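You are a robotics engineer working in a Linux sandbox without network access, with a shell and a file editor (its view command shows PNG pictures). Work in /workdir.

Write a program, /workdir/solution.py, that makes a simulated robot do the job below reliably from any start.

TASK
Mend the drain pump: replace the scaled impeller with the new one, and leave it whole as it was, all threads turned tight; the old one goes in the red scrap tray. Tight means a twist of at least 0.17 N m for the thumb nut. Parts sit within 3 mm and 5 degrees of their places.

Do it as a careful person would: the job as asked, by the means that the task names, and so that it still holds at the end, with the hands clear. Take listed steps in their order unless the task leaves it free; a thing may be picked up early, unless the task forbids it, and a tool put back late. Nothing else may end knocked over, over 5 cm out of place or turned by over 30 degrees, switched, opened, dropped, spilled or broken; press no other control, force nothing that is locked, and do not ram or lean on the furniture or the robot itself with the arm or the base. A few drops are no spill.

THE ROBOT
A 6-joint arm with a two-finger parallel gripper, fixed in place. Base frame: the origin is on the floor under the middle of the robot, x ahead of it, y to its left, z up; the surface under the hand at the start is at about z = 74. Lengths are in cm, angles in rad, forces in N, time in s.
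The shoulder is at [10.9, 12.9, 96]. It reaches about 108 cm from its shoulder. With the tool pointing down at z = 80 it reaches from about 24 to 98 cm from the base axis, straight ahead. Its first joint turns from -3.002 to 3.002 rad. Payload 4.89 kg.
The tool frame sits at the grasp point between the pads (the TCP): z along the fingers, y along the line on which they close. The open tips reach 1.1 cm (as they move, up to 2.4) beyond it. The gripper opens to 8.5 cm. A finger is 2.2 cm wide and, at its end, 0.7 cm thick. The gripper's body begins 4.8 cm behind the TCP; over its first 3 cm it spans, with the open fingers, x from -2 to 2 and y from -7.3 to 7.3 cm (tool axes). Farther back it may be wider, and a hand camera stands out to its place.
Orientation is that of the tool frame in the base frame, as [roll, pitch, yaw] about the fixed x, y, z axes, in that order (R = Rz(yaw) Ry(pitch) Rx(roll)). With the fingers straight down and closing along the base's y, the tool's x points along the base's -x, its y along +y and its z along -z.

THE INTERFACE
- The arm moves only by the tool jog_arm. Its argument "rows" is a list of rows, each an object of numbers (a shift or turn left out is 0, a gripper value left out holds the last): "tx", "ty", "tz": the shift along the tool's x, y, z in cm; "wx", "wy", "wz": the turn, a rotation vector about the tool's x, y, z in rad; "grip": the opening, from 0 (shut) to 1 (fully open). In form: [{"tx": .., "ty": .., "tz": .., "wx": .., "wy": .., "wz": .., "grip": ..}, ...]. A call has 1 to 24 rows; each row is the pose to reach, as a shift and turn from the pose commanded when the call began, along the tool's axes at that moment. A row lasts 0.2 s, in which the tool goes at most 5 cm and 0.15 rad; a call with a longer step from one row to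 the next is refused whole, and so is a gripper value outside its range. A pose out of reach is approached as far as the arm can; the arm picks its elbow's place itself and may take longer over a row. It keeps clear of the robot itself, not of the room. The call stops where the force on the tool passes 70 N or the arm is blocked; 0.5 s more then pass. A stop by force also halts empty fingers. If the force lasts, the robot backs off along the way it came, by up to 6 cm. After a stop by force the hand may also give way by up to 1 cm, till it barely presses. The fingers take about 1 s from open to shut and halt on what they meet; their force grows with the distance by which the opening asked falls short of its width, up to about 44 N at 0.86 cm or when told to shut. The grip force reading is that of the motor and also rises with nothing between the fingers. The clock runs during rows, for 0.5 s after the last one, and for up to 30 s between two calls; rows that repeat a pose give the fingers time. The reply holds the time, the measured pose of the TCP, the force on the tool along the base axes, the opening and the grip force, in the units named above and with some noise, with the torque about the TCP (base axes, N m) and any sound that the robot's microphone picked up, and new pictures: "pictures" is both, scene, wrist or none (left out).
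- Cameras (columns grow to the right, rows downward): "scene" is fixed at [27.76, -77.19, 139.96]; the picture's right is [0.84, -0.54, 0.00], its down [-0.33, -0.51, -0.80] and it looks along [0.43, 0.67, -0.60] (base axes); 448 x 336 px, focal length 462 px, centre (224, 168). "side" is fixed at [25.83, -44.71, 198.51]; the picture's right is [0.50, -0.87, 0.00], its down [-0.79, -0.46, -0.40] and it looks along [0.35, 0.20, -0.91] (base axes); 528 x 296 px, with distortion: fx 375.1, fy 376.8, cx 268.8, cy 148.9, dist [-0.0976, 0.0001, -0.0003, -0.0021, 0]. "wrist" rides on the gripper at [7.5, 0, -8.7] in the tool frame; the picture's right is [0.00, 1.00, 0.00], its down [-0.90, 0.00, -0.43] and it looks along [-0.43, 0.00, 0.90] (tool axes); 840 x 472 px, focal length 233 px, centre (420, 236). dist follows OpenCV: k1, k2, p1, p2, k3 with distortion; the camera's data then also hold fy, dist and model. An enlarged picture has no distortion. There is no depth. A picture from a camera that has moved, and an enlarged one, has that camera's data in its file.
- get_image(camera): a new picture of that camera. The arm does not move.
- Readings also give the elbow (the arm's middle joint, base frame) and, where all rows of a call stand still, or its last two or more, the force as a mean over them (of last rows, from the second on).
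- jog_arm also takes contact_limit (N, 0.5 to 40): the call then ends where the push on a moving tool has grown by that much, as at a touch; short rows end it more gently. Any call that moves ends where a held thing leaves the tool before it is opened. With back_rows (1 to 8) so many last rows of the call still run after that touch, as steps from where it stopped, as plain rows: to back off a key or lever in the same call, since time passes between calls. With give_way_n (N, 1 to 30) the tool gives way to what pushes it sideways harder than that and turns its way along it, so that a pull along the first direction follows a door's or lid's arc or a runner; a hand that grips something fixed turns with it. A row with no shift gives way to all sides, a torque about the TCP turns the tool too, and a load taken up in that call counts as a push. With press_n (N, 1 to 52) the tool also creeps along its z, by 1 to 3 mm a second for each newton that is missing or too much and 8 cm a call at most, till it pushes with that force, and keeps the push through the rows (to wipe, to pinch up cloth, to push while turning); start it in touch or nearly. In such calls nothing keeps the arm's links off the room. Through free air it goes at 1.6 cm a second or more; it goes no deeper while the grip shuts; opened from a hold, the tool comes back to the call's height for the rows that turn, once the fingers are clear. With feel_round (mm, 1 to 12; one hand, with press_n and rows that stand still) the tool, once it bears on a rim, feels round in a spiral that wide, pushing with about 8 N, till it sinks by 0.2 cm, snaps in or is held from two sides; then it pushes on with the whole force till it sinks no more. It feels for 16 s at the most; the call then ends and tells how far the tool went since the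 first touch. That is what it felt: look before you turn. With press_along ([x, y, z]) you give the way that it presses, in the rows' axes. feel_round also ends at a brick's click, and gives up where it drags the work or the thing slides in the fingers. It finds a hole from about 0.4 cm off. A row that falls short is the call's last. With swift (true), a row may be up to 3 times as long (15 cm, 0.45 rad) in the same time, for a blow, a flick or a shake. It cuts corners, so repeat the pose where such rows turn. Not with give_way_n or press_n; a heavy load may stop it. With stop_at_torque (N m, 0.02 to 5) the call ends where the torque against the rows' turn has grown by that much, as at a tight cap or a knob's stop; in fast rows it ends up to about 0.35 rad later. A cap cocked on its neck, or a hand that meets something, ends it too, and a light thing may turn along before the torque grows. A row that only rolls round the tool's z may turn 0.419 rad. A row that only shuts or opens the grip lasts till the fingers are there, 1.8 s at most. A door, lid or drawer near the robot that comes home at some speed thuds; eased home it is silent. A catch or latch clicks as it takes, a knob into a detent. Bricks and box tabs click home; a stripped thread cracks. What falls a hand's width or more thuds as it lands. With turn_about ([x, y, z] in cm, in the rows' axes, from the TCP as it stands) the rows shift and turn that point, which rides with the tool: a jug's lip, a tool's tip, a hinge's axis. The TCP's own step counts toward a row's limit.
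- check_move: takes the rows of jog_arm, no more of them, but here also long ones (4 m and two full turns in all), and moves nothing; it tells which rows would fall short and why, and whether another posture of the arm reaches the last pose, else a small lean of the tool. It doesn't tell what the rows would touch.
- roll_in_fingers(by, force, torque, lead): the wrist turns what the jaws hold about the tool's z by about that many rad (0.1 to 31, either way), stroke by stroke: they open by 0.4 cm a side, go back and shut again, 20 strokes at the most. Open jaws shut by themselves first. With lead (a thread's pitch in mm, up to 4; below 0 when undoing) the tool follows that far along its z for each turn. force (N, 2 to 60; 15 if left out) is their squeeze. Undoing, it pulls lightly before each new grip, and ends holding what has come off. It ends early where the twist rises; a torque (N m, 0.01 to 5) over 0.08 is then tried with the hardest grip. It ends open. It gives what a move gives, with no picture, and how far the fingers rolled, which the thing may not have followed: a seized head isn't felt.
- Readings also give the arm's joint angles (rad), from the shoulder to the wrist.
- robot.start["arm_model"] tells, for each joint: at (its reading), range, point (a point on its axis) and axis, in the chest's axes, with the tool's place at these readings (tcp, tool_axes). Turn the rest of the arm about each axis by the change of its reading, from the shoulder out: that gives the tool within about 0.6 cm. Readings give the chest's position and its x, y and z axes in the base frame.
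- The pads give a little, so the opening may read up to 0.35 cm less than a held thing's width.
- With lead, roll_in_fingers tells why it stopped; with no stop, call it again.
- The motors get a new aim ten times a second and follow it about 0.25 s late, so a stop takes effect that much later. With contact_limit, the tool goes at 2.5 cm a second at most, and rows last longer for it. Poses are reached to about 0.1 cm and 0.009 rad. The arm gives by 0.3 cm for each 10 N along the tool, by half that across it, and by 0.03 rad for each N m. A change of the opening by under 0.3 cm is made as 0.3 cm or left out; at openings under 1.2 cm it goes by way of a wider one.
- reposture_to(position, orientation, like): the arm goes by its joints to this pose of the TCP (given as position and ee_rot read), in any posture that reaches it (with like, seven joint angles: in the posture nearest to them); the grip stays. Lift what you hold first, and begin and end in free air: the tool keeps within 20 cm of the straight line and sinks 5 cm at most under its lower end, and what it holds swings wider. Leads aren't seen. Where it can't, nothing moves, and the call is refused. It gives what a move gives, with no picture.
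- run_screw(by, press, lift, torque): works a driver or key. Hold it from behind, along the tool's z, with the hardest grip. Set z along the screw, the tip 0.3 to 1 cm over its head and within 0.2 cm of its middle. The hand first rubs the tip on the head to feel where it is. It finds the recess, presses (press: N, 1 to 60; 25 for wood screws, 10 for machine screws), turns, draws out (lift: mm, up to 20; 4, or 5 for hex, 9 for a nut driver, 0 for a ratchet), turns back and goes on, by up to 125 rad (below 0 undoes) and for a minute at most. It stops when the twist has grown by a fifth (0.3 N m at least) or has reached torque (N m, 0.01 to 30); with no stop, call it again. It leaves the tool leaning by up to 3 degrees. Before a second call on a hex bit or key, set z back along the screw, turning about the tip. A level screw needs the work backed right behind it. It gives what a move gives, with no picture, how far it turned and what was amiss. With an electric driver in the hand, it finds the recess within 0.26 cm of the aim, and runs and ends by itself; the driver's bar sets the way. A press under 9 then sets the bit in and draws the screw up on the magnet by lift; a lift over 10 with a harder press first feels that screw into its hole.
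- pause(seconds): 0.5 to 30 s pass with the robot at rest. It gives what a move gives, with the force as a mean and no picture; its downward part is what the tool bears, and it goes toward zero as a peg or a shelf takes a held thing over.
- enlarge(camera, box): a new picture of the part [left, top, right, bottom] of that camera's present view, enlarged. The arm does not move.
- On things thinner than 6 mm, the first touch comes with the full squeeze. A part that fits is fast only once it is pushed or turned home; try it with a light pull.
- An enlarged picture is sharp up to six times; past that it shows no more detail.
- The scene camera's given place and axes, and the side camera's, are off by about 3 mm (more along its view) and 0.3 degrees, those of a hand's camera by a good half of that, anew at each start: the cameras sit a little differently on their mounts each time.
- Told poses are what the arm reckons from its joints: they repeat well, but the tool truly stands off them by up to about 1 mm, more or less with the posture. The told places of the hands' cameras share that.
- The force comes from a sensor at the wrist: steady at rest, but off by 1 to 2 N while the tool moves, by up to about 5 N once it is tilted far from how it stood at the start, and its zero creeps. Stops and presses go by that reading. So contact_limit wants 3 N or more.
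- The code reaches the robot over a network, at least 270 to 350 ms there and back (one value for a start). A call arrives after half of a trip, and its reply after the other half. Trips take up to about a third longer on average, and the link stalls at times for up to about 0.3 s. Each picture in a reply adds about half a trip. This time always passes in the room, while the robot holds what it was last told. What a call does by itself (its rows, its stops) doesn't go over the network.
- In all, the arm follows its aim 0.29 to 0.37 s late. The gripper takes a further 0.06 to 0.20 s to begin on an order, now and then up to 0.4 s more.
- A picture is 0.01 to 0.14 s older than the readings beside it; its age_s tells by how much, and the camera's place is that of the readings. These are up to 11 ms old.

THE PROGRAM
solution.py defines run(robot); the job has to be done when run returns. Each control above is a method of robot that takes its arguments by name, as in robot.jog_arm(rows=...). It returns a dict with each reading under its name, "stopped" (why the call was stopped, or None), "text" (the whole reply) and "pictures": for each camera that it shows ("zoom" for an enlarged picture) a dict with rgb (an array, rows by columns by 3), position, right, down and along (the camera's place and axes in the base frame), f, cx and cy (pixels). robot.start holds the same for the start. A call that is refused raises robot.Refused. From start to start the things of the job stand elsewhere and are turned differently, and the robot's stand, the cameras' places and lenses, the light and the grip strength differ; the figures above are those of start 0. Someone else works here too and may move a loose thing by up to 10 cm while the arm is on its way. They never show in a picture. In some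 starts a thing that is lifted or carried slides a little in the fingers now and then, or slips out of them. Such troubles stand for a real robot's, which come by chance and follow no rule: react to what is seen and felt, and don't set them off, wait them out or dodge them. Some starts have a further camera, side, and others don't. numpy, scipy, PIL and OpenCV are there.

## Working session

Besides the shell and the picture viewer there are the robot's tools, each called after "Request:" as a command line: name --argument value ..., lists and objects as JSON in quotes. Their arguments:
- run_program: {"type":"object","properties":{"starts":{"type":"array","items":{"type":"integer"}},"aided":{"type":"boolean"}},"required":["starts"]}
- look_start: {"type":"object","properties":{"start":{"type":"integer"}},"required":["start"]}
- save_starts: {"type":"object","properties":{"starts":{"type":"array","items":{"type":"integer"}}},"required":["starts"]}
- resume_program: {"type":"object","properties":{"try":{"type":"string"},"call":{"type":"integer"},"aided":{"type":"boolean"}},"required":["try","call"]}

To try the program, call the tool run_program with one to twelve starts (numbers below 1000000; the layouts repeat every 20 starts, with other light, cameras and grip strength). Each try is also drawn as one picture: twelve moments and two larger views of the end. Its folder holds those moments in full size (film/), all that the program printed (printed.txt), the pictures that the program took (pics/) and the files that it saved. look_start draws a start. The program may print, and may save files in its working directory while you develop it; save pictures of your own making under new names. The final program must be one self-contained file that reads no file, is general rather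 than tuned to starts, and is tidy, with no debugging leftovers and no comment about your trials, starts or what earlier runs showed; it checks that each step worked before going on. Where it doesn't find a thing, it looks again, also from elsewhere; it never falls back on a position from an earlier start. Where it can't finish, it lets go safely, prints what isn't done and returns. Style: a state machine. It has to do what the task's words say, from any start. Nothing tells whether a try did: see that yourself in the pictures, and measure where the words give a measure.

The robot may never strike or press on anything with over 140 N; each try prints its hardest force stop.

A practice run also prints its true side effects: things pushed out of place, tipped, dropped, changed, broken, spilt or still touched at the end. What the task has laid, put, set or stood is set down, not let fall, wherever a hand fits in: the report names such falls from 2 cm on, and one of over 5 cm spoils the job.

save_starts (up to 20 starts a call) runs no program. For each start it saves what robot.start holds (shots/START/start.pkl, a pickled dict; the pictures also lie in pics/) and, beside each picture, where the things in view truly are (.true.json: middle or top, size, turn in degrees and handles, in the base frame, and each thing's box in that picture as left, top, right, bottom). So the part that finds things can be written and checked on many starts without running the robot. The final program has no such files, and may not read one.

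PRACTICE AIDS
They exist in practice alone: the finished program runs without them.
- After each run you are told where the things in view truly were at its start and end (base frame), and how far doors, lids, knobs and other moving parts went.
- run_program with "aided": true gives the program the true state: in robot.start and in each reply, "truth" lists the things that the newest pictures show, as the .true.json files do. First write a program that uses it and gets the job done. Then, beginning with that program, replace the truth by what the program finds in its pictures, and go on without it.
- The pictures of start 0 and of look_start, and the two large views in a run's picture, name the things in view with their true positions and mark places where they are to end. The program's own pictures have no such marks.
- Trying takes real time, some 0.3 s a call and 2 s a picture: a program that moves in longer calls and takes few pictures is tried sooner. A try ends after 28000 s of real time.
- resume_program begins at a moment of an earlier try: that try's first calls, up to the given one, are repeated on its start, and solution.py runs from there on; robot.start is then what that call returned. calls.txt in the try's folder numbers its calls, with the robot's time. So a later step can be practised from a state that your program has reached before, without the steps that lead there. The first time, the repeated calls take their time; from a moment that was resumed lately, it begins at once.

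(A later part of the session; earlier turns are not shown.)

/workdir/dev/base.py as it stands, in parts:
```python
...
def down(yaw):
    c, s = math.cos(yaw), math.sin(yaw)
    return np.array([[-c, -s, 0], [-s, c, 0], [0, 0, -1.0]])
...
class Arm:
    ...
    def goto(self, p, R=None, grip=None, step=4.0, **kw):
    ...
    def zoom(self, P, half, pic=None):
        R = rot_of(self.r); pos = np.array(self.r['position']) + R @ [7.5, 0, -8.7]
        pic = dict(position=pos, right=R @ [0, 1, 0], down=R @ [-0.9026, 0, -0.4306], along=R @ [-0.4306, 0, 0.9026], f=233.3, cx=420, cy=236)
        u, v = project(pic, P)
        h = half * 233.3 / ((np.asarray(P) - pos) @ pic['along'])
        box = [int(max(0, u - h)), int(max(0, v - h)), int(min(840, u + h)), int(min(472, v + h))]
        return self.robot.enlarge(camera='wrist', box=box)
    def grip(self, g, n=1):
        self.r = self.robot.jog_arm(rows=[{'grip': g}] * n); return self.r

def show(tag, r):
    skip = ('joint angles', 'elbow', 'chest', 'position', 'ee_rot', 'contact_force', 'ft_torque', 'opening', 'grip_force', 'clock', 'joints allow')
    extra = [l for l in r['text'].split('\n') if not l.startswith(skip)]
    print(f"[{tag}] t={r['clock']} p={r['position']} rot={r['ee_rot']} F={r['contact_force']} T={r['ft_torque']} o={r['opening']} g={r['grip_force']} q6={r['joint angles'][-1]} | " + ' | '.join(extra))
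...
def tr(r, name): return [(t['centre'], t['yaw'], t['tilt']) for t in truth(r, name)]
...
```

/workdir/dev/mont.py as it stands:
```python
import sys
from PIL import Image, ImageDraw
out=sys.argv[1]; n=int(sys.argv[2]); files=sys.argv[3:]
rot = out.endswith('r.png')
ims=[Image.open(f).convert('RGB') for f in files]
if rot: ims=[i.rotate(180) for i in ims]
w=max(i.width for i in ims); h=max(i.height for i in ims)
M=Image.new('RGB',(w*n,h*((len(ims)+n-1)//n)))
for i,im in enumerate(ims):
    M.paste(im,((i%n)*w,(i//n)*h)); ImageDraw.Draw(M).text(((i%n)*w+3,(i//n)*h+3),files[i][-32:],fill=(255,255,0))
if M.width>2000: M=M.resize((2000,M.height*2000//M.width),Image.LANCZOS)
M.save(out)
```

Request:
resume_program --try "runs/004_start0" --call 13 --aided true

```text
start 0: the program ran to its end; ended at 387 s after 78 calls; force stops 0; side effects: pump housing is still touched; picture: runs/006_start0/film.png
truly, at the start (base frame, cm): new impeller middle [74.8, -41.8, 75.2], turned 56.0 degrees; pump housing middle [66.1, -29.0, 83.0], turned -90.0 degrees; thumb nut middle [67.3, -23.8, 82.8], turned -90.0 degrees; thumb nut middle [67.3, -34.2, 82.8], turned -90.0 degrees; scrap tray top [68.3, -12.0, 74.4], turned -90.0 degrees; red scrap tray middle [68.3, -12.0, 75.5], turned -90.0 degrees; drain pump leaflet middle [93.9, -22.0, 87.3], turned -96.0 degrees
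truly, at the end (base frame, cm): new impeller middle [74.8, -41.8, 75.2], turned 56.0 degrees; pump housing middle [66.1, -29.0, 88.8], turned -89.0 degrees; thumb nut middle [51.9, -20.1, 76.2], turned -28.0 degrees; thumb nut middle [52.0, -37.9, 76.2], turned 24.0 degrees; scaled impeller middle [67.3, -29.0, 81.5], turned -90.0 degrees; scrap tray top [68.3, -12.0, 74.4], turned -90.0 degrees; red scrap tray middle [68.3, -12.0, 75.5], turned -90.0 degrees; drain pump leaflet middle [93.9, -22.0, 87.3], turned -96.0 degrees; rubber diaphragm middle [65.9, -59.2, 75.1], turned 90.0 degrees; rubber diaphragm middle [70.5, -59.2, 75.1], turned 90.0 degrees; rubber diaphragm middle [61.3, -59.2, 75.1], turned 90.0 degrees; flow limiter middle [75.8, -59.2, 75.6], turned 90.0 degrees; brass hose union middle [81.0, -59.2, 77.2], turned 90.0 degrees; grey seal tray middle [70.8, -62.2, 74.7], turned -90.0 degrees; steel plunger middle [68.3, -65.8, 76.1], turned 90.0 degrees; steel plunger middle [63.3, -65.8, 76.1], turned 90.0 degrees
04, -1.249] F=[-0.2, 0.3, -0.8] T=[-0.06, -0.01, 0.0] o=2.48 g=43.6 q6=-2.594 | 
[([51.9, -20.1, 76.2], -28.0, 0), ([67.3, -34.2, 83.7], 133.0, 1)]
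[up] t=348.9 p=[67.33, -34.25, 91.1] rot=[3.14, 0.004, -1.249] F=[0.4, 0.2, -0.2] T=[-0.04, 0.06, -0.02] o=2.48 g=43.6 q6=-2.594 | 
stopped stopped in row 15: the force on the tool changed by as much as was asked; the commanded pose now lies on the row's line, as far along as the tool got
[set] t=359.9 p=[51.96, -37.93, 79.55] rot=[3.14, -0.004, 3.138] F=[0.0, -0.1, 1.0] T=[0.0, 0.0, 0.02] o=2.48 g=43.9 q6=-0.913 | stopped in row 15: the force on the tool changed by as much as was asked; the commanded pose now lies on the row's line, as far along as the tool got
[open] t=361.5 p=[51.96, -37.93, 79.55] rot=[3.14, -0.004, 3.138] F=[-0.3, 0.3, 0.7] T=[-0.06, -0.02, 0.02] o=3.88 g=0.1 q6=-0.913 | mean force: [-0.04, 0.24, 0.8]
[([51.9, -20.1, 76.2], -28.0, 0), ([52.0, -37.9, 76.2], 24.0, 0)]
[down] t=369.8 p=[67.33, -29.02, 86.04] rot=[3.14, -0.005, 3.138] F=[-0.8, 0.5, 1.7] T=[-0.08, -0.09, 0.0] o=4.69 g=0.1 q6=-0.637 | 
   settle [ 0.03 -0.02  0.04] [-0.002  0.005  0.004]
   settle [-0.02  0.02 -0.04] [ 0.004 -0.003 -0.004]
   settle [-0.05  0.05 -0.03] [-0.004 -0.007  0.004]
   settle [ 0.07 -0.04  0.1 ] [ 0.001  0.007 -0.006]
   settle [-0.03  0.   -0.04] [ 0.004 -0.002  0.003]
[shut] t=377.7 p=[67.32, -29.02, 86.0] rot=[3.138, -0.002, 3.138] F=[-0.1, 0.4, 1.3] T=[-0.15, 0.03, -0.01] o=3.09 g=43.9 q6=-0.639 | mean force: [-0.34, 0.4, 1.25]
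[lift] t=378.9 p=[67.33, -29.02, 86.28] rot=[3.135, -0.002, 3.138] F=[-0.2, 0.5, 0.1] T=[-0.07, 0.0, -0.01] o=3.09 g=44.1 q6=-0.639 | 
[lift] t=380.1 p=[67.34, -29.01, 86.56] rot=[3.135, -0.002, 3.138] F=[-0.5, 0.7, -0.4] T=[-0.11, -0.04, -0.01] o=3.09 g=43.7 q6=-0.639 | 
[lift] t=381.3 p=[67.35, -29.02, 86.87] rot=[3.135, -0.002, 3.138] F=[0.2, 0.7, 0.0] T=[-0.1, 0.03, -0.02] o=3.09 g=43.8 q6=-0.639 | 
[lift] t=382.6 p=[67.33, -29.02, 87.15] rot=[3.135, -0.002, 3.138] F=[-0.1, 0.0, 0.8] T=[-0.01, 0.0, -0.02] o=3.09 g=44.0 q6=-0.639 | 
[lift] t=383.8 p=[67.32, -29.03, 87.44] rot=[3.135, -0.002, 3.138] F=[-0.5, 0.4, -0.1] T=[-0.06, -0.04, -0.01] o=3.09 g=43.3 q6=-0.639 | 
[lift] t=385.0 p=[67.32, -29.01, 87.76] rot=[3.135, -0.002, 3.138] F=[-0.2, -0.2, -0.6] T=[0.02, -0.02, -0.01] o=3.09 g=44.1 q6=-0.639 | 
[lift] t=386.2 p=[67.33, -29.04, 91.78] rot=[3.135, -0.002, 3.138] F=[-0.3, 0.4, -0.1] T=[-0.07, -0.02, -0.02] o=3.09 g=43.8 q6=-0.639 | 
[([66.1, -29.0, 88.8], -89.0, 1)]
```

```bash
cd /workdir; ls runs; cat runs/006*/printed.txt | cut -c1-200
```

```text
002_start0
003_start0
004_start0
005_start0
006_start0
stopped stopped in row 12: the force on the tool changed by as much as was asked; the commanded pose now lies on the row's line, as far along as the tool got
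[set] t=233.2 p=[52.0, -19.98, 79.72] rot=[-3.138, -0.004, -3.14] F=[0.3, -0.5, 1.1] T=[0.05, 0.04, 0.02] o=2.48 g=43.5 q6=-0.681 | stopped in row 12: the force on the tool changed by as much as was a
[open] t=234.9 p=[52.0, -19.98, 79.72] rot=[-3.138, -0.004, -3.14] F=[-0.3, -0.5, 1.2] T=[0.04, -0.03, 0.02] o=3.88 g=0.1 q6=-0.681 | mean force: [-0.01, -0.36, 1.17]
[over] t=238.7 p=[67.24, -34.31, 90.98] rot=[3.14, 0.0, 3.138] F=[-0.3, 1.0, 0.5] T=[-0.18, -0.04, 0.01] o=3.57 g=0.1 q6=-0.7 | 
[down] t=241.7 p=[67.22, -34.27, 86.1] rot=[3.14, 0.002, 3.138] F=[-0.3, 0.4, 0.6] T=[-0.08, -0.05, 0.02] o=3.57 g=0.1 q6=-0.698 | 
   settle [-0.08 -0.07  0.  ] [-0.002 -0.002  0.004]
   settle [-0.04  0.01  0.01] [ 0.001 -0.002  0.004]
   settle [ 0.03 -0.06 -0.01] [-0.002 -0.002 -0.006]
   settle [-0.05  0.01  0.  ] [0.008 0.004 0.006]
   settle [0.02 0.08 0.  ] [-0.002 -0.002 -0.005]
[wind] t=250.7 p=[67.33, -34.27, 86.09] rot=[-3.14, 0.003, -0.169] F=[-0.7, 0.6, 0.5] T=[-0.09, -0.08, 0.01] o=3.57 g=0.0 q6=2.611 | 
[shut] t=252.5 p=[67.35, -34.22, 86.09] rot=[-3.138, 0.003, -0.168] F=[-0.6, 3.3, 1.5] T=[-0.28, -0.03, 0.0] o=2.48 g=43.9 q6=2.609 | mean force: [-0.09, 1.58, 0.87]
[undo] t=256.5 p=[67.32, -34.29, 86.15] rot=[3.14, 0.002, -1.246] F=[0.5, 0.5, 0.9] T=[-0.03, -0.06, 0.01] o=2.48 g=43.5 q6=-2.597 | mean force: [0.68, 1.07, 0.68]
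[pull] t=257.9 p=[67.32, -34.29, 86.15] rot=[3.14, 0.002, -1.246] F=[0.6, 0.2, -9.8] T=[-0.15, -0.05, 0.02] o=2.48 g=44.4 q6=-2.597 | 
[back] t=263.3 p=[67.32, -34.3, 86.17] rot=[-3.138, -0.002, -0.168] F=[-0.3, 0.3, 0.4] T=[-0.06, -0.03, 0.0] o=3.37 g=0.0 q6=2.606 | 
[shut] t=265.1 p=[67.33, -34.24, 86.18] rot=[-3.137, -0.002, -0.164] F=[0.3, 2.7, 0.2] T=[-0.02, -0.02, 0.01] o=2.48 g=43.9 q6=2.604 | mean force: [0.13, 1.88, 0.36]
[undo] t=269.1 p=[67.29, -34.27, 86.24] rot=[3.14, 0.003, -1.25] F=[0.1, 1.4, 2.9] T=[-0.11, 0.03, -0.02] o=2.48 g=43.5 q6=-2.594 | mean force: [0.09, 1.19, 2.88]
[pull] t=270.5 p=[67.29, -34.27, 86.24] rot=[3.14, 0.004, -1.251] F=[0.6, -0.1, -9.9] T=[-0.14, -0.04, 0.04] o=2.48 g=43.9 q6=-2.592 | 
[back] t=275.7 p=[67.3, -34.28, 86.25] rot=[-3.136, -0.002, -0.166] F=[-0.4, 0.3, 0.8] T=[-0.08, -0.07, 0.0] o=3.37 g=0.1 q6=2.604 | 
[shut] t=277.5 p=[67.3, -34.24, 86.26] rot=[-3.135, -0.002, -0.164] F=[0.1, 2.6, 0.8] T=[-0.1, -0.07, -0.01] o=2.48 g=44.0 q6=2.602 | mean force: [-0.29, 1.73, 0.97]
[undo] t=281.5 p=[67.3, -34.24, 86.33] rot=[3.14, 0.003, -1.248] F=[0.0, 1.5, 2.9] T=[-0.09, -0.02, -0.02] o=2.48 g=43.5 q6=-2.594 | mean force: [0.07, 1.46, 2.89]
[pull] t=282.8 p=[67.3, -34.24, 86.33] rot=[3.14, 0.003, -1.252] F=[0.6, 0.1, -10.3] T=[-0.16, -0.04, 0.03] o=2.48 g=44.1 q6=-2.592 | 
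[back] t=288.1 p=[67.29, -34.24, 86.33] rot=[-3.138, -0.002, -0.167] F=[-0.3, 0.2, 0.8] T=[-0.06, -0.03, 0.01] o=3.37 g=0.0 q6=2.606 | 
[shut] t=289.9 p=[67.3, -34.21, 86.34] rot=[-3.138, -0.002, -0.166] F=[0.1, 1.4, 0.6] T=[-0.03, -0.02, 0.01] o=2.48 g=43.9 q6=2.604 | mean force: [-0.17, 1.0, 0.64]
[undo] t=294.0 p=[67.3, -34.23, 86.41] rot=[3.14, 0.002, -1.248] F=[0.1, 0.7, 3.4] T=[-0.03, 0.04, -0.01] o=2.48 g=43.7 q6=-2.595 | mean force: [-0.35, 0.63, 3.38]
[pull] t=295.4 p=[67.3, -34.23, 86.41] rot=[3.14, 0.002, -1.25] F=[0.6, -0.5, -10.0] T=[-0.09, -0.04, 0.05] o=2.48 g=43.7 q6=-2.594 | 
[back] t=300.8 p=[67.3, -34.24, 86.41] rot=[-3.136, -0.002, -0.171] F=[-0.3, 0.2, 0.6] T=[-0.04, -0.04, 0.01] o=3.37 g=0.0 q6=2.609 | 
[shut] t=302.6 p=[67.31, -34.23, 86.42] rot=[-3.136, -0.002, -0.169] F=[0.4, 0.8, 1.2] T=[-0.02, 0.04, -0.02] o=2.48 g=43.8 q6=2.608 | mean force: [0.09, 0.69, 1.0]
[undo] t=306.6 p=[67.31, -34.21, 86.49] rot=[3.14, 0.002, -1.244] F=[0.4, 1.2, 2.9] T=[-0.08, 0.11, -0.02] o=2.48 g=44.4 q6=-2.599 | mean force: [0.34, 1.32, 3.2]
[pull] t=308.0 p=[67.32, -34.21, 86.5] rot=[3.14, 0.002, -1.248] F=[0.8, -0.1, -9.9] T=[-0.13, 0.0, 0.03] o=2.48 g=43.6 q6=-2.595 | 
[back] t=313.4 p=[67.34, -34.24, 86.49] rot=[-3.136, -0.002, -0.169] F=[-0.4, 0.1, 0.6] T=[-0.02, -0.06, 0.0] o=3.37 g=0.1 q6=2.608 | 
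[shut] t=315.2 p=[67.35, -34.21, 86.51] rot=[-3.137, -0.002, -0.166] F=[0.1, 1.3, 0.4] T=[-0.02, -0.01, 0.03] o=2.48 g=43.8 q6=2.606 | mean force: [0.02, 0.68, 0.41]
[undo] t=319.3 p=[67.32, -34.25, 86.57] rot=[3.14, 0.002, -1.245] F=[0.4, 1.2, 3.3] T=[-0.09, 0.05, -0.01] o=2.48 g=43.7 q6=-2.599 | mean force: [0.43, 1.18, 3.09]
[pull] t=320.7 p=[67.32, -34.25, 86.57] rot=[3.14, 0.002, -1.247] F=[0.4, -0.4, -9.9] T=[-0.07, -0.04, 0.03] o=2.48 g=43.5 q6=-2.597 | 
[back] t=325.9 p=[67.32, -34.26, 86.54] rot=[-3.138, -0.001, -0.166] F=[0.2, 0.0, 0.9] T=[-0.02, 0.05, 0.01] o=3.37 g=0.2 q6=2.604 | 
[shut] t=327.7 p=[67.33, -34.22, 86.55] rot=[-3.137, -0.001, -0.164] F=[0.6, 1.9, 1.2] T=[-0.02, 0.06, 0.02] o=2.48 g=43.9 q6=2.602 | mean force: [0.36, 1.31, 1.19]
[undo] t=331.8 p=[67.32, -34.23, 86.61] rot=[3.14, 0.004, -1.246] F=[-0.1, 1.3, 3.6] T=[-0.09, 0.03, -0.01] o=2.48 g=44.2 q6=-2.597 | mean force: [0.17, 1.44, 3.23]
[pull] t=333.3 p=[67.32, -34.23, 86.61] rot=[3.14, 0.004, -1.248] F=[0.7, 0.3, -9.7] T=[-0.16, 0.01, 0.04] o=2.48 g=43.8 q6=-2.594 | 
[back] t=338.5 p=[67.32, -34.25, 86.62] rot=[-3.138, -0.002, -0.167] F=[0.2, -0.1, 0.4] T=[0.01, 0.06, 0.02] o=3.43 g=0.0 q6=2.606 | 
[shut] t=340.1 p=[67.33, -34.22, 86.62] rot=[-3.135, 0.005, -0.165] F=[-0.2, 1.7, 0.7] T=[0.1, 0.01, 0.04] o=2.48 g=43.8 q6=2.604 | mean force: [-0.04, 1.1, 0.61]
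[undo] t=344.2 p=[67.31, -34.25, 86.65] rot=[3.14, 0.004, -1.249] F=[0.7, 0.5, 0.8] T=[-0.1, 0.09, 0.0] o=2.48 g=43.2 q6=-2.594 | mean force: [0.64, 0.28, 0.47]
[pull] t=345.7 p=[67.3, -34.26, 87.07] rot=[3.14, 0.004, -1.249] F=[-0.2, 0.3, -0.8] T=[-0.06, -0.01, 0.0] o=2.48 g=43.6 q6=-2.594 | 
[([51.9, -20.1, 76.2], -28.0, 0), ([67.3, -34.2, 83.7], 133.0, 1)]
[up] t=348.9 p=[67.33, -34.25, 91.1] rot=[3.14, 0.004, -1.249] F=[0.4, 0.2, -0.2] T=[-0.04, 0.06, -0.02] o=2.48 g=43.6 q6=-2.594 | 
stopped stopped in row 15: the force on the tool changed by as much as was asked; the commanded pose now lies on the row's line, as far along as the tool got
[set] t=359.9 p=[51.96, -37.93, 79.55] rot=[3.14, -0.004, 3.138] F=[0.0, -0.1, 1.0] T=[0.0, 0.0, 0.02] o=2.48 g=43.9 q6=-0.913 | stopped in row 15: the force on the tool changed by as much as was aske
[open] t=361.5 p=[51.96, -37.93, 79.55] rot=[3.14, -0.004, 3.138] F=[-0.3, 0.3, 0.7] T=[-0.06, -0.02, 0.02] o=3.88 g=0.1 q6=-0.913 | mean force: [-0.04, 0.24, 0.8]
[([51.9, -20.1, 76.2], -28.0, 0), ([52.0, -37.9, 76.2], 24.0, 0)]
[down] t=369.8 p=[67.33, -29.02, 86.04] rot=[3.14, -0.005, 3.138] F=[-0.8, 0.5, 1.7] T=[-0.08, -0.09, 0.0] o=4.69 g=0.1 q6=-0.637 | 
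   settle [ 0.03 -0.02  0.04] [-0.002  0.005  0.004]
   settle [-0.02  0.02 -0.04] [ 0.004 -0.003 -0.004]
   settle [-0.05  0.05 -0.03] [-0.004 -0.007  0.004]
   settle [ 0.07 -0.04  0.1 ] [ 0.001  0.007 -0.006]
   settle [-0.03  0.   -0.04] [ 0.004 -0.002  0.003]
[shut] t=377.7 p=[67.32, -29.02, 86.0] rot=[3.138, -0.002, 3.138] F=[-0.1, 0.4, 1.3] T=[-0.15, 0.03, -0.01] o=3.09 g=43.9 q6=-0.639 | mean force: [-0.34, 0.4, 1.25]
[lift] t=378.9 p=[67.33, -29.02, 86.28] rot=[3.135, -0.002, 3.138] F=[-0.2, 0.5, 0.1] T=[-0.07, 0.0, -0.01] o=3.09 g=44.1 q6=-0.639 | 
[lift] t=380.1 p=[67.34, -29.01, 86.56] rot=[3.135, -0.002, 3.138] F=[-0.5, 0.7, -0.4] T=[-0.11, -0.04, -0.01] o=3.09 g=43.7 q6=-0.639 | 
[lift] t=381.3 p=[67.35, -29.02, 86.87] rot=[3.135, -0.002, 3.138] F=[0.2, 0.7, 0.0] T=[-0.1, 0.03, -0.02] o=3.09 g=43.8 q6=-0.639 | 
[lift] t=382.6 p=[67.33, -29.02, 87.15] rot=[3.135, -0.002, 3.138] F=[-0.1, 0.0, 0.8] T=[-0.01, 0.0, -0.02] o=3.09 g=44.0 q6=-0.639 | 
[lift] t=383.8 p=[67.32, -29.03, 87.44] rot=[3.135, -0.002, 3.138] F=[-0.5, 0.4, -0.1] T=[-0.06, -0.04, -0.01] o=3.09 g=43.3 q6=-0.639 | 
[lift] t=385.0 p=[67.32, -29.01, 87.76] rot=[3.135, -0.002, 3.138] F=[-0.2, -0.2, -0.6] T=[0.02, -0.02, -0.01] o=3.09 g=44.1 q6=-0.639 | 
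[lift] t=386.2 p=[67.33, -29.04, 91.78] rot=[3.135, -0.002, 3.138] F=[-0.3, 0.4, -0.1] T=[-0.07, -0.02, -0.02] o=3.09 g=43.8 q6=-0.639 | 
[([66.1, -29.0, 88.8], -89.0, 1)]
```

```bash
cd /workdir; tail -5 runs/006_start0/calls.txt; cat dev/base.py > solution.py; cat >> solution.py <<'EOF'

def run(robot):
    a = Arm(robot)
    C = np.array([67.3, -29, 81.5])
    a.goto([50, -29, 91.8], down(0))
    a.goto([50, -29, 80.8], down(0))
    show('set', a.goto([50, -29, 79.0], contact_limit=4, step=0.1))
    show('open', a.grip(0.55))
    a.goto([50, -29, 92], down(0), grip=0.6)
    r = a.zoom([50, -29, 77], 8); print(tr(r, 'pump housing'))
    a.goto([74.8, -29, 88], down(0), pictures='both'); a.zoom(C, 4.5)
    a.goto([67.3, -29, 88], down(0), grip=0.3); r = a.zoom(C, 4.5); print(tr(r, 'scaled impeller'))
    robot.enlarge(camera='scene', box=[215, 195, 305, 265])
    show('down', a.goto([67.3, -29, 84.3], down(0), contact_limit=4))
    a.zoom(C, 4)
    show('shut', a.grip(0))
    for i in range(10):
        show('lift', a.goto(a.p + [0, 0, 0.25]))
    show('lift', a.goto(a.p + [0, 0, 3])); r = a.zoom(C + [0, 0, 3], 5); print(tr(r, 'scaled impeller'))
    a.zoom(C, 2.5)
    robot.enlarge(camera='scene', box=[215, 175, 305, 265])
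EOF
```

```text
87 383.8 s jog_arm
88 385.0 s jog_arm
89 386.2 s jog_arm
90 386.5 s enlarge
91 387.0 s enlarge
```

Request:
resume_program --try "runs/006_start0" --call 89 --aided true

```text
start 0: the program ran to its end; ended at 423 s after 28 calls; force stops 0; side effects: pump impeller old is still touched; picture: runs/007_start0/film.png
truly, at the start (base frame, cm): new impeller middle [74.8, -41.8, 75.2], turned 56.0 degrees; pump housing middle [66.1, -29.0, 83.0], turned -90.0 degrees; thumb nut middle [67.3, -23.8, 82.8], turned -90.0 degrees; thumb nut middle [67.3, -34.2, 82.8], turned -90.0 degrees; scrap tray top [68.3, -12.0, 74.4], turned -90.0 degrees; red scrap tray middle [68.3, -12.0, 75.5], turned -90.0 degrees; drain pump leaflet middle [93.9, -22.0, 87.3], turned -96.0 degrees
truly, at the end (base frame, cm): new impeller middle [74.8, -41.8, 75.2], turned 56.0 degrees; pump housing middle [48.8, -29.2, 77.0], turned -89.0 degrees; thumb nut middle [51.9, -20.1, 76.2], turned -28.0 degrees; thumb nut middle [52.0, -37.9, 76.2], turned 24.0 degrees; scaled impeller middle [67.3, -29.0, 86.9], turned -90.0 degrees; scrap tray top [68.3, -12.0, 74.4], turned -90.0 degrees; red scrap tray middle [68.3, -12.0, 75.5], turned -90.0 degrees; drain pump leaflet middle [93.9, -22.0, 87.3], turned -96.0 degrees; rubber diaphragm middle [65.9, -59.2, 75.1], turned 90.0 degrees; rubber diaphragm middle [70.5, -59.2, 75.1], turned 90.0 degrees; rubber diaphragm middle [61.3, -59.2, 75.1], turned 90.0 degrees; flow limiter middle [75.8, -59.2, 75.6], turned 90.0 degrees; brass hose union middle [81.0, -59.2, 77.2], turned 90.0 degrees; grey seal tray middle [70.8, -62.2, 74.7], turned -90.0 degrees; steel plunger middle [68.3, -65.8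, 76.1], turned 90.0 degrees; steel plunger middle [63.3, -65.8, 76.1], turned 90.0 degrees
stopped stopped in row 11: the force on the tool changed by as much as was asked; the commanded pose now lies on the row's line, as far along as the tool got
[set] t=392.8 p=[50.0, -29.15, 80.0] rot=[-3.141, 0.0, -3.136] F=[-0.2, 0.7, 0.9] T=[-0.07, -0.01, 0.01] o=3.09 g=43.5 q6=-0.848 | stopped in row 11: the force on the tool changed by as much as was asked; the commanded pose now lies on the row's line, as far along as the tool got
[open] t=394.4 p=[50.0, -29.15, 79.99] rot=[-3.141, 0.0, -3.136] F=[-0.3, 0.9, 1.0] T=[-0.14, -0.03, 0.01] o=4.69 g=0.1 q6=-0.848 | mean force: [-0.2, 0.7, 0.85]
[([48.8, -29.2, 77.0], -89.0, 0)]
[([67.3, -29.0, 81.5], -90.0, 0)]
[down] t=405.2 p=[67.3, -29.01, 84.35] rot=[-3.138, 0.002, 3.138] F=[-0.6, -0.1, 0.6] T=[-0.01, -0.06, 0.01] o=2.55 g=0.2 q6=-0.637 | 
[shut] t=407.5 p=[67.29, -29.0, 84.36] rot=[-3.14, 0.002, 3.138] F=[-0.5, 0.2, 1.2] T=[0.0, -0.06, 0.01] o=1.39 g=43.3 q6=-0.637 | mean force: [-0.54, 0.06, 0.8]
[lift] t=408.6 p=[67.29, -29.0, 84.38] rot=[-3.14, 0.002, 3.138] F=[-0.3, -0.4, -3.7] T=[-0.01, -0.1, 0.01] o=1.36 g=44.2 q6=-0.637 | 
[lift] t=409.8 p=[67.26, -28.98, 84.46] rot=[-3.14, 0.002, 3.138] F=[-0.7, -0.1, -9.0] T=[-0.01, -0.06, 0.0] o=1.36 g=44.3 q6=-0.637 | 
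[lift] t=411.0 p=[67.28, -28.99, 84.74] rot=[-3.14, 0.002, 3.138] F=[-0.7, 0.5, -9.1] T=[-0.08, -0.04, 0.0] o=1.36 g=43.9 q6=-0.637 | 
[lift] t=412.3 p=[67.3, -29.0, 85.25] rot=[-3.14, 0.002, 3.138] F=[-0.1, -0.3, -7.4] T=[0.09, 0.08, 0.01] o=1.36 g=43.6 q6=-0.637 | 
[lift] t=413.6 p=[67.32, -29.01, 85.71] rot=[-3.138, 0.002, 3.138] F=[0.5, 0.0, -2.7] T=[-0.05, 0.02, -0.02] o=1.36 g=43.8 q6=-0.637 | 
[lift] t=414.8 p=[67.32, -29.0, 86.17] rot=[-3.138, 0.002, 3.138] F=[-0.1, 0.5, -0.2] T=[-0.07, 0.01, -0.01] o=1.36 g=44.1 q6=-0.637 | 
[lift] t=416.0 p=[67.3, -29.03, 86.31] rot=[-3.138, 0.002, 3.138] F=[-0.2, 0.6, 0.2] T=[-0.1, 0.0, 0.01] o=1.36 g=44.2 q6=-0.637 | 
[lift] t=417.2 p=[67.33, -29.01, 86.6] rot=[-3.138, 0.002, 3.138] F=[0.1, 0.5, 0.6] T=[-0.09, 0.02, -0.01] o=1.36 g=43.3 q6=-0.637 | 
[lift] t=418.4 p=[67.33, -29.02, 86.71] rot=[-3.138, 0.002, 3.138] F=[-0.2, 0.1, 0.0] T=[-0.02, 0.0, 0.0] o=1.36 g=43.9 q6=-0.637 | 
[lift] t=419.7 p=[67.31, -29.04, 86.94] rot=[-3.138, 0.002, 3.138] F=[0.1, 0.1, 0.2] T=[-0.05, 0.03, -0.01] o=1.36 g=43.9 q6=-0.637 | 
[lift] t=420.9 p=[67.26, -28.99, 89.89] rot=[-3.138, 0.002, 3.138] F=[0.5, 0.0, 0.2] T=[-0.01, 0.07, -0.02] o=1.36 g=44.0 q6=-0.637 | 
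[([67.3, -29.0, 86.9], -90.0, 1)]
```

```bash
cd /workdir; ls runs; cat runs/007*/printed.txt | cut -c1-200; cd runs/007*; python3 /workdir/dev/mont.py /tmp/b.png 2 $(ls pics/*zoom.png | tail -8)
```

```text
002_start0
003_start0
004_start0
005_start0
006_start0
007_start0
stopped stopped in row 11: the force on the tool changed by as much as was asked; the commanded pose now lies on the row's line, as far along as the tool got
[set] t=392.8 p=[50.0, -29.15, 80.0] rot=[-3.141, 0.0, -3.136] F=[-0.2, 0.7, 0.9] T=[-0.07, -0.01, 0.01] o=3.09 g=43.5 q6=-0.848 | stopped in row 11: the force on the tool changed by as much as was as
[open] t=394.4 p=[50.0, -29.15, 79.99] rot=[-3.141, 0.0, -3.136] F=[-0.3, 0.9, 1.0] T=[-0.14, -0.03, 0.01] o=4.69 g=0.1 q6=-0.848 | mean force: [-0.2, 0.7, 0.85]
[([48.8, -29.2, 77.0], -89.0, 0)]
[([67.3, -29.0, 81.5], -90.0, 0)]
[down] t=405.2 p=[67.3, -29.01, 84.35] rot=[-3.138, 0.002, 3.138] F=[-0.6, -0.1, 0.6] T=[-0.01, -0.06, 0.01] o=2.55 g=0.2 q6=-0.637 | 
[shut] t=407.5 p=[67.29, -29.0, 84.36] rot=[-3.14, 0.002, 3.138] F=[-0.5, 0.2, 1.2] T=[0.0, -0.06, 0.01] o=1.39 g=43.3 q6=-0.637 | mean force: [-0.54, 0.06, 0.8]
[lift] t=408.6 p=[67.29, -29.0, 84.38] rot=[-3.14, 0.002, 3.138] F=[-0.3, -0.4, -3.7] T=[-0.01, -0.1, 0.01] o=1.36 g=44.2 q6=-0.637 | 
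[lift] t=409.8 p=[67.26, -28.98, 84.46] rot=[-3.14, 0.002, 3.138] F=[-0.7, -0.1, -9.0] T=[-0.01, -0.06, 0.0] o=1.36 g=44.3 q6=-0.637 | 
[lift] t=411.0 p=[67.28, -28.99, 84.74] rot=[-3.14, 0.002, 3.138] F=[-0.7, 0.5, -9.1] T=[-0.08, -0.04, 0.0] o=1.36 g=43.9 q6=-0.637 | 
[lift] t=412.3 p=[67.3, -29.0, 85.25] rot=[-3.14, 0.002, 3.138] F=[-0.1, -0.3, -7.4] T=[0.09, 0.08, 0.01] o=1.36 g=43.6 q6=-0.637 | 
[lift] t=413.6 p=[67.32, -29.01, 85.71] rot=[-3.138, 0.002, 3.138] F=[0.5, 0.0, -2.7] T=[-0.05, 0.02, -0.02] o=1.36 g=43.8 q6=-0.637 | 
[lift] t=414.8 p=[67.32, -29.0, 86.17] rot=[-3.138, 0.002, 3.138] F=[-0.1, 0.5, -0.2] T=[-0.07, 0.01, -0.01] o=1.36 g=44.1 q6=-0.637 | 
[lift] t=416.0 p=[67.3, -29.03, 86.31] rot=[-3.138, 0.002, 3.138] F=[-0.2, 0.6, 0.2] T=[-0.1, 0.0, 0.01] o=1.36 g=44.2 q6=-0.637 | 
[lift] t=417.2 p=[67.33, -29.01, 86.6] rot=[-3.138, 0.002, 3.138] F=[0.1, 0.5, 0.6] T=[-0.09, 0.02, -0.01] o=1.36 g=43.3 q6=-0.637 | 
[lift] t=418.4 p=[67.33, -29.02, 86.71] rot=[-3.138, 0.002, 3.138] F=[-0.2, 0.1, 0.0] T=[-0.02, 0.0, 0.0] o=1.36 g=43.9 q6=-0.637 | 
[lift] t=419.7 p=[67.31, -29.04, 86.94] rot=[-3.138, 0.002, 3.138] F=[0.1, 0.1, 0.2] T=[-0.05, 0.03, -0.01] o=1.36 g=43.9 q6=-0.637 | 
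[lift] t=420.9 p=[67.26, -28.99, 89.89] rot=[-3.138, 0.002, 3.138] F=[0.5, 0.0, 0.2] T=[-0.01, 0.07, -0.02] o=1.36 g=44.0 q6=-0.637 | 
[([67.3, -29.0, 86.9], -90.0, 1)]
```

View /tmp/b.png

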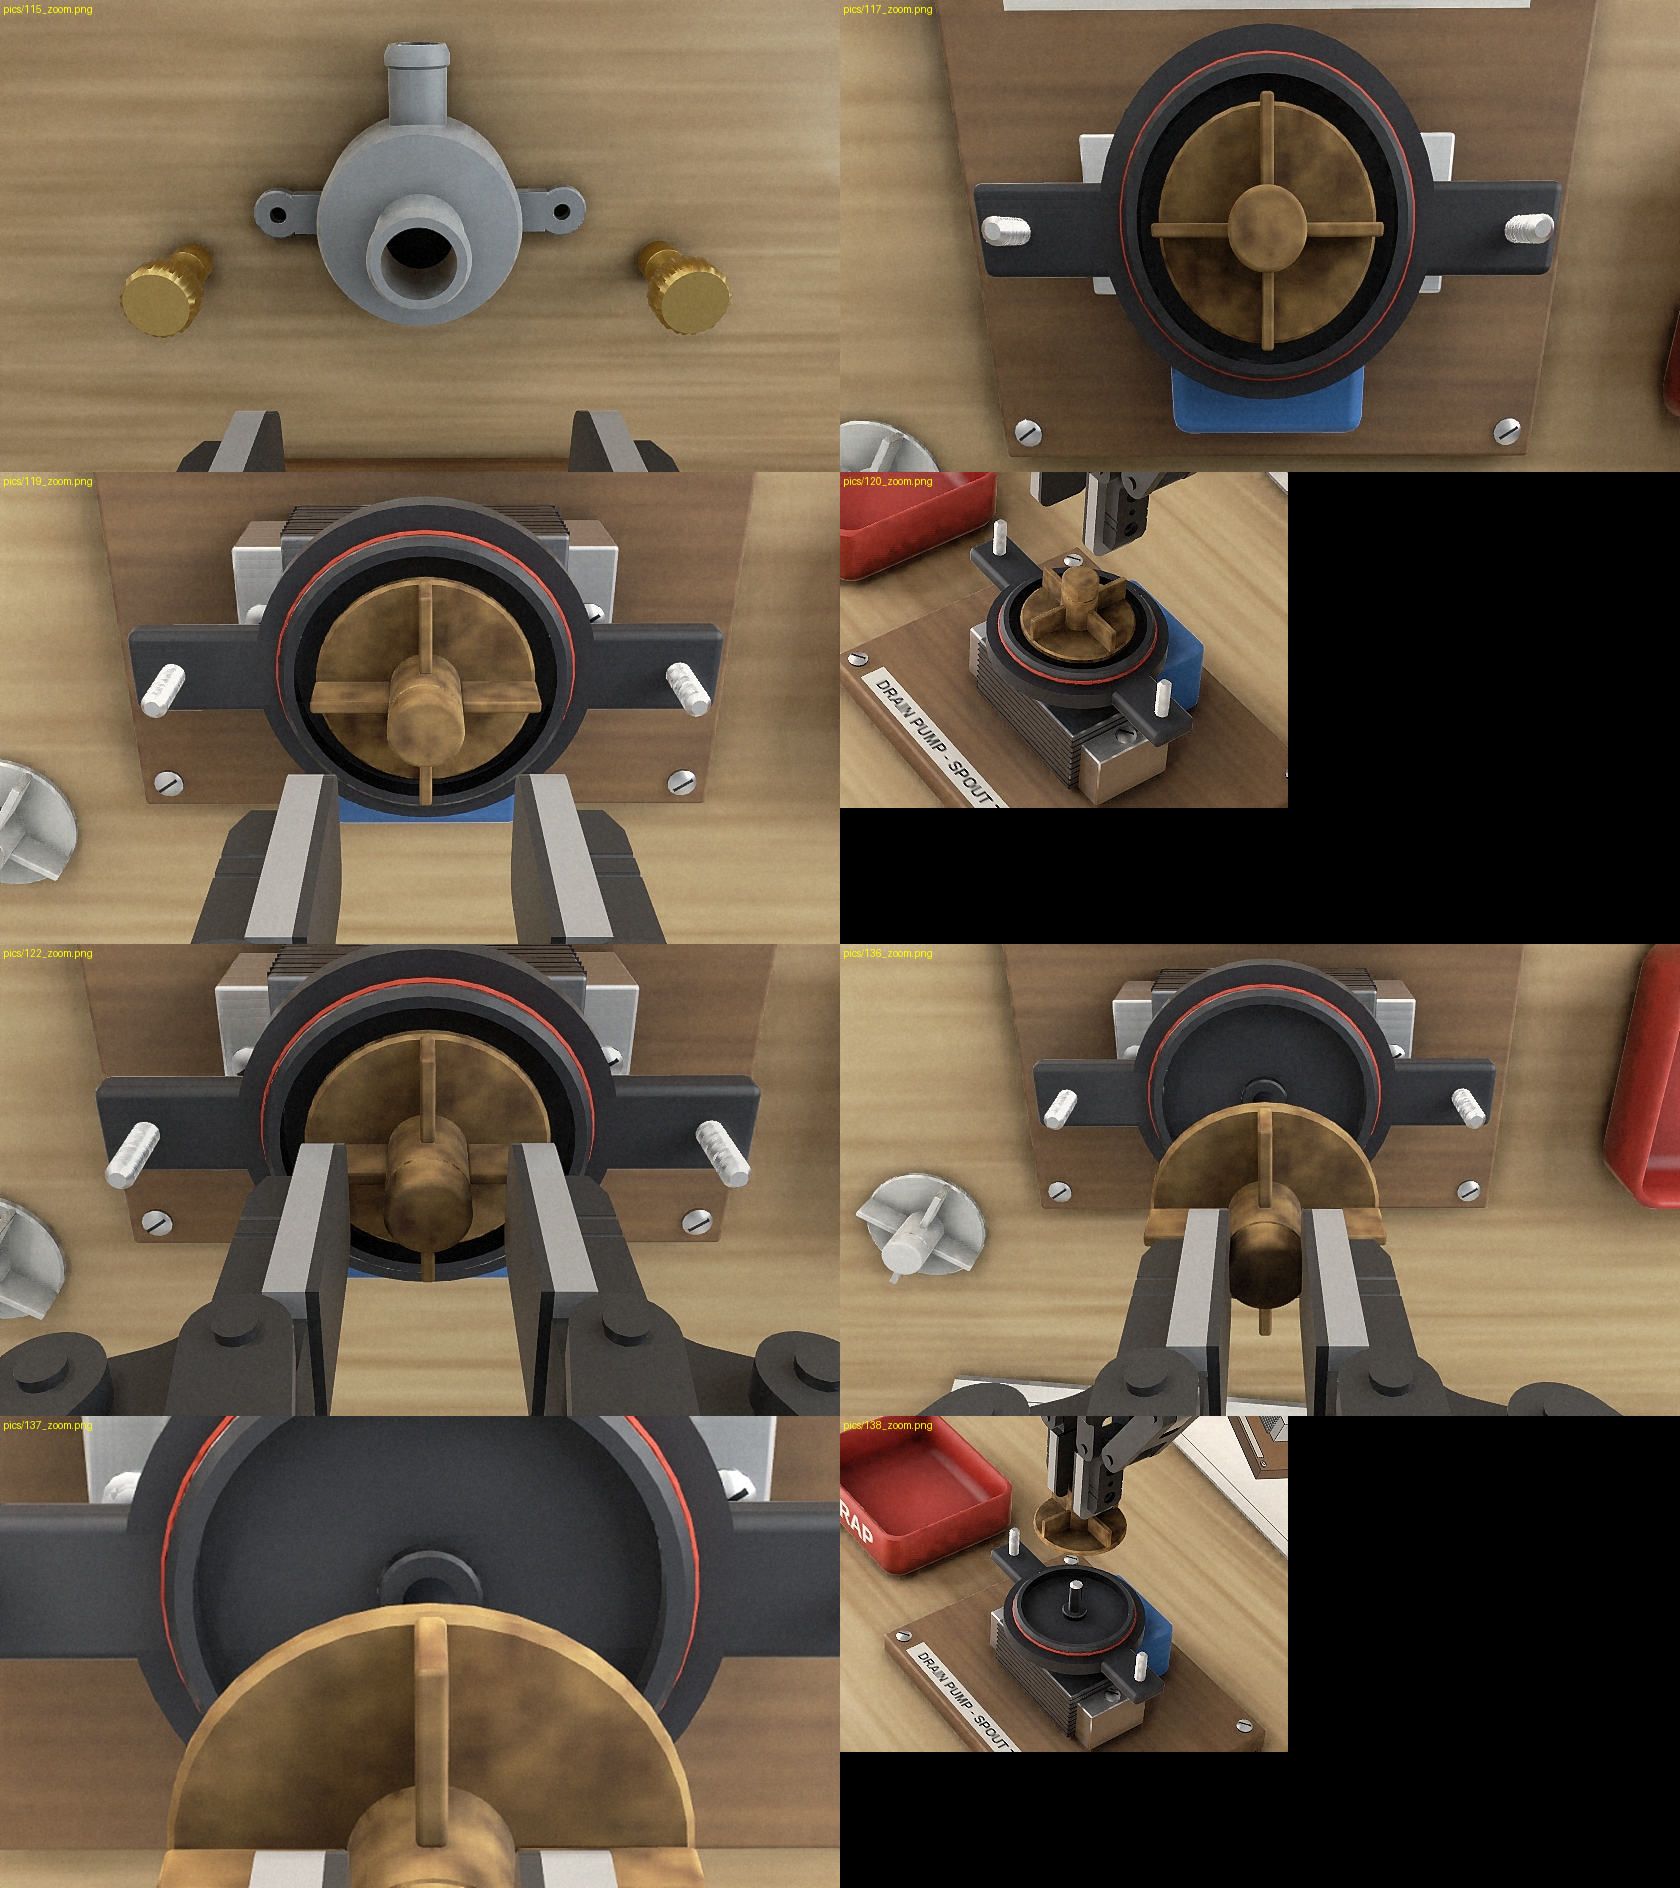

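```bash
cd /workdir; tail -5 runs/007_start0/calls.txt; cat dev/base.py > solution.py; cat >> solution.py <<'EOF'

def run(robot):
    a = Arm(robot)
    C = np.array([67.3, -29, 81.5])
    a.goto([68.3, -12, 90], down(0))
    a.goto([68.3, -12, 79.2], down(0))
    show('set', a.goto([68.3, -12, 77.5], contact_limit=4, step=0.1))
    show('open', a.grip(0.3))
    a.goto([68.3, -12, 90], down(0), grip=1)
    r = a.zoom([68.3, -12, 75], 6); print(tr(r, 'scaled impeller'))
    a.goto([74.8, -29, 90], down(0)); a.goto([74.8, -29, 85], down(0)); a.zoom(C, 1.5)
    a.goto([67.3, -29, 85], down(0)); a.zoom(C, 1.5)
    a.goto([67.3, -29, 90], down(0))
    # backlash log
    import json
    log = []
    rng = np.random.default_rng(0)
    p0 = np.array([67.3, -29, 90.]); 
    for i in range(60):
        s = [0.03, 0.1, 0.3][i // 20]
        d = rng.normal(size=3) * s if i % 4 != 3 else np.zeros(3)
        a.goto(a.p + d)
        log.append(dict(p=a.p.tolist(), R=a.R.tolist(), mp=a.r['position'], mr=a.r['ee_rot'], q=a.r['joint angles']))
    json.dump(log, open('backlash.json', 'w'))
    I = np.array([74.8, -41.8, 76.4])
    yaw = math.radians(56 - 90)
    a.goto(I + [0, 0, 12], down(yaw), grip=0.3)
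    a.goto(I + [0, 0, 5], down(yaw), grip=0.3); a.zoom(I, 4)
    show('down', a.goto(I + [0, 0, 1.6], contact_limit=4)); a.zoom(I, 4)
    show('shut', a.grip(0))
    a.goto(I + [0, 0, 12])
    a.goto([67.3, -29, 88.4], down(0))
    a.goto([67.3, -29, 86.5], down(0)); r = a.zoom([67.3, -29, 83], 4); print(tr(r, 'new impeller'))
    for i in range(14):
        show('push', a.goto(a.p - [0, 0, 0.2]))
        if a.r['contact_force'][2] > 25: break
    r = a.zoom(C, 4); print(tr(r, 'new impeller'))
    robot.enlarge(camera='scene', box=[215, 175, 305, 265])
EOF
```

```text
113 419.7 s jog_arm
114 420.9 s jog_arm
115 421.3 s enlarge
116 421.8 s enlarge
117 422.3 s enlarge
```

Request:
resume_program --try "runs/007_start0" --call 114 --aided true

```text
start 0: the program ran to its end; ended at 545 s after 98 calls; force stops 0; side effects: pump impeller is still touched; picture: runs/008_start0/film.png
truly, at the start (base frame, cm): new impeller middle [74.8, -41.8, 75.2], turned 56.0 degrees; pump housing middle [66.1, -29.0, 83.0], turned -90.0 degrees; thumb nut middle [67.3, -23.8, 82.8], turned -90.0 degrees; thumb nut middle [67.3, -34.2, 82.8], turned -90.0 degrees; scrap tray top [68.3, -12.0, 74.4], turned -90.0 degrees; red scrap tray middle [68.3, -12.0, 75.5], turned -90.0 degrees; drain pump leaflet middle [93.9, -22.0, 87.3], turned -96.0 degrees
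truly, at the end (base frame, cm): new impeller middle [67.3, -29.0, 81.5], turned 90.0 degrees; pump housing middle [48.8, -29.2, 77.0], turned -89.0 degrees; thumb nut middle [51.9, -20.1, 76.2], turned -28.0 degrees; thumb nut middle [52.0, -37.9, 76.2], turned 24.0 degrees; scaled impeller middle [68.3, -12.0, 75.6], turned -90.0 degrees; scrap tray top [68.3, -12.0, 74.4], turned -90.0 degrees; red scrap tray middle [68.3, -12.0, 75.5], turned -90.0 degrees; drain pump leaflet middle [93.9, -22.0, 87.3], turned -96.0 degrees; rubber diaphragm middle [65.9, -59.2, 75.1], turned 90.0 degrees; rubber diaphragm middle [70.5, -59.2, 75.1], turned 90.0 degrees; rubber diaphragm middle [61.3, -59.2, 75.1], turned 90.0 degrees; flow limiter middle [75.8, -59.2, 75.6], turned 90.0 degrees; brass hose union middle [81.0, -59.2, 77.2], turned 90.0 degrees; grey seal tray middle [70.8, -62.2, 74.7], turned -90.0 degrees; steel plunger middle [73.3, -65.8, 76.1], turned 90.0 degrees; mesh strainer middle [80.3, -65.8, 75.4], turned 90.0 degrees
w's line, as far along as the tool got
[open] t=428.8 p=[68.26, -12.03, 78.56] rot=[-3.138, 0.002, 3.138] F=[0.0, 0.3, 1.1] T=[-0.05, 0.02, 0.01] o=2.52 g=0.0 q6=-0.4 | mean force: [-0.03, 0.5, 1.14]
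[([68.3, -12.0, 75.6], -90.0, 0)]
[down] t=518.7 p=[74.95, -41.74, 77.86] rot=[3.138, -0.005, 2.555] F=[-0.6, 0.2, 0.9] T=[-0.05, -0.05, 0.02] o=2.58 g=0.2 q6=-0.126 | 
[shut] t=520.9 p=[74.95, -41.74, 77.89] rot=[3.138, -0.005, 2.555] F=[-0.7, 0.6, 0.9] T=[-0.1, -0.07, 0.01] o=1.39 g=43.8 q6=-0.126 | mean force: [-0.61, 0.34, 0.65]
[([67.3, -29.0, 83.7], 90.0, 0)]
[push] t=527.4 p=[67.39, -29.02, 86.23] rot=[3.136, -0.004, -3.135] F=[0.1, 0.0, 1.1] T=[-0.01, 0.05, 0.02] o=1.39 g=43.3 q6=-0.648 | 
[push] t=528.6 p=[67.41, -29.01, 86.02] rot=[3.136, -0.004, -3.135] F=[-0.3, -0.1, 1.0] T=[0.0, 0.0, 0.02] o=1.39 g=44.1 q6=-0.648 | 
[push] t=529.9 p=[67.4, -29.01, 85.83] rot=[3.136, -0.004, -3.135] F=[-0.2, 0.0, 1.2] T=[-0.01, -0.01, 0.02] o=1.39 g=43.8 q6=-0.648 | 
[push] t=531.1 p=[67.41, -29.01, 85.66] rot=[3.136, -0.004, -3.135] F=[-0.6, 0.2, 1.7] T=[-0.04, -0.07, 0.02] o=1.39 g=43.7 q6=-0.648 | 
[push] t=532.3 p=[67.42, -29.02, 85.53] rot=[3.136, -0.004, -3.135] F=[-0.5, -0.4, 3.0] T=[0.04, -0.05, 0.02] o=1.39 g=43.5 q6=-0.648 | 
[push] t=533.5 p=[67.43, -29.04, 85.41] rot=[3.138, -0.004, -3.135] F=[-0.3, -0.3, 5.7] T=[0.08, 0.04, 0.02] o=1.39 g=43.4 q6=-0.648 | 
[push] t=534.9 p=[67.45, -29.02, 85.22] rot=[3.138, -0.004, -3.135] F=[-0.1, 0.2, 6.2] T=[0.01, 0.06, 0.01] o=1.39 g=43.8 q6=-0.648 | 
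[push] t=536.1 p=[67.43, -29.03, 84.98] rot=[3.136, -0.004, -3.135] F=[-0.9, 0.3, 5.6] T=[0.02, -0.01, 0.0] o=1.39 g=43.9 q6=-0.648 | 
[push] t=537.3 p=[67.43, -29.03, 84.98] rot=[3.136, -0.004, -3.135] F=[-0.9, 0.7, 8.3] T=[0.02, 0.06, 0.01] o=1.39 g=44.0 q6=-0.648 | 
[push] t=538.5 p=[67.4, -29.05, 84.73] rot=[3.136, -0.004, -3.135] F=[-0.8, 0.6, 7.1] T=[-0.02, 0.03, 0.01] o=1.39 g=44.3 q6=-0.648 | 
[push] t=539.8 p=[67.41, -29.04, 84.49] rot=[3.138, -0.004, -3.135] F=[0.3, -0.1, 7.1] T=[0.02, 0.09, 0.0] o=1.39 g=44.4 q6=-0.648 | 
[push] t=541.0 p=[67.41, -29.04, 84.49] rot=[3.138, -0.002, -3.135] F=[-0.7, 0.9, 10.0] T=[-0.04, 0.07, 0.01] o=1.39 g=43.6 q6=-0.648 | 
[push] t=542.2 p=[67.42, -29.05, 84.19] rot=[3.138, -0.002, -3.135] F=[-0.2, 0.7, 8.0] T=[-0.05, 0.05, 0.02] o=1.39 g=43.8 q6=-0.648 | 
[push] t=543.4 p=[67.42, -29.05, 84.19] rot=[3.138, -0.002, -3.135] F=[-1.3, 1.4, 12.1] T=[-0.02, 0.09, 0.02] o=1.39 g=43.9 q6=-0.648 | 
[([67.3, -29.0, 81.5], 90.0, 0)]
```

```bash
cd /workdir; ls runs; cd runs/008*; ls; python3 /workdir/dev/mont.py /tmp/b.png 2 $(ls pics/*zoom.png | tail -8)
```

```text
002_start0
003_start0
004_start0
005_start0
006_start0
007_start0
008_start0
backlash.json
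calls.txt
film
film.png
pics
printed.txt
solution.py
```

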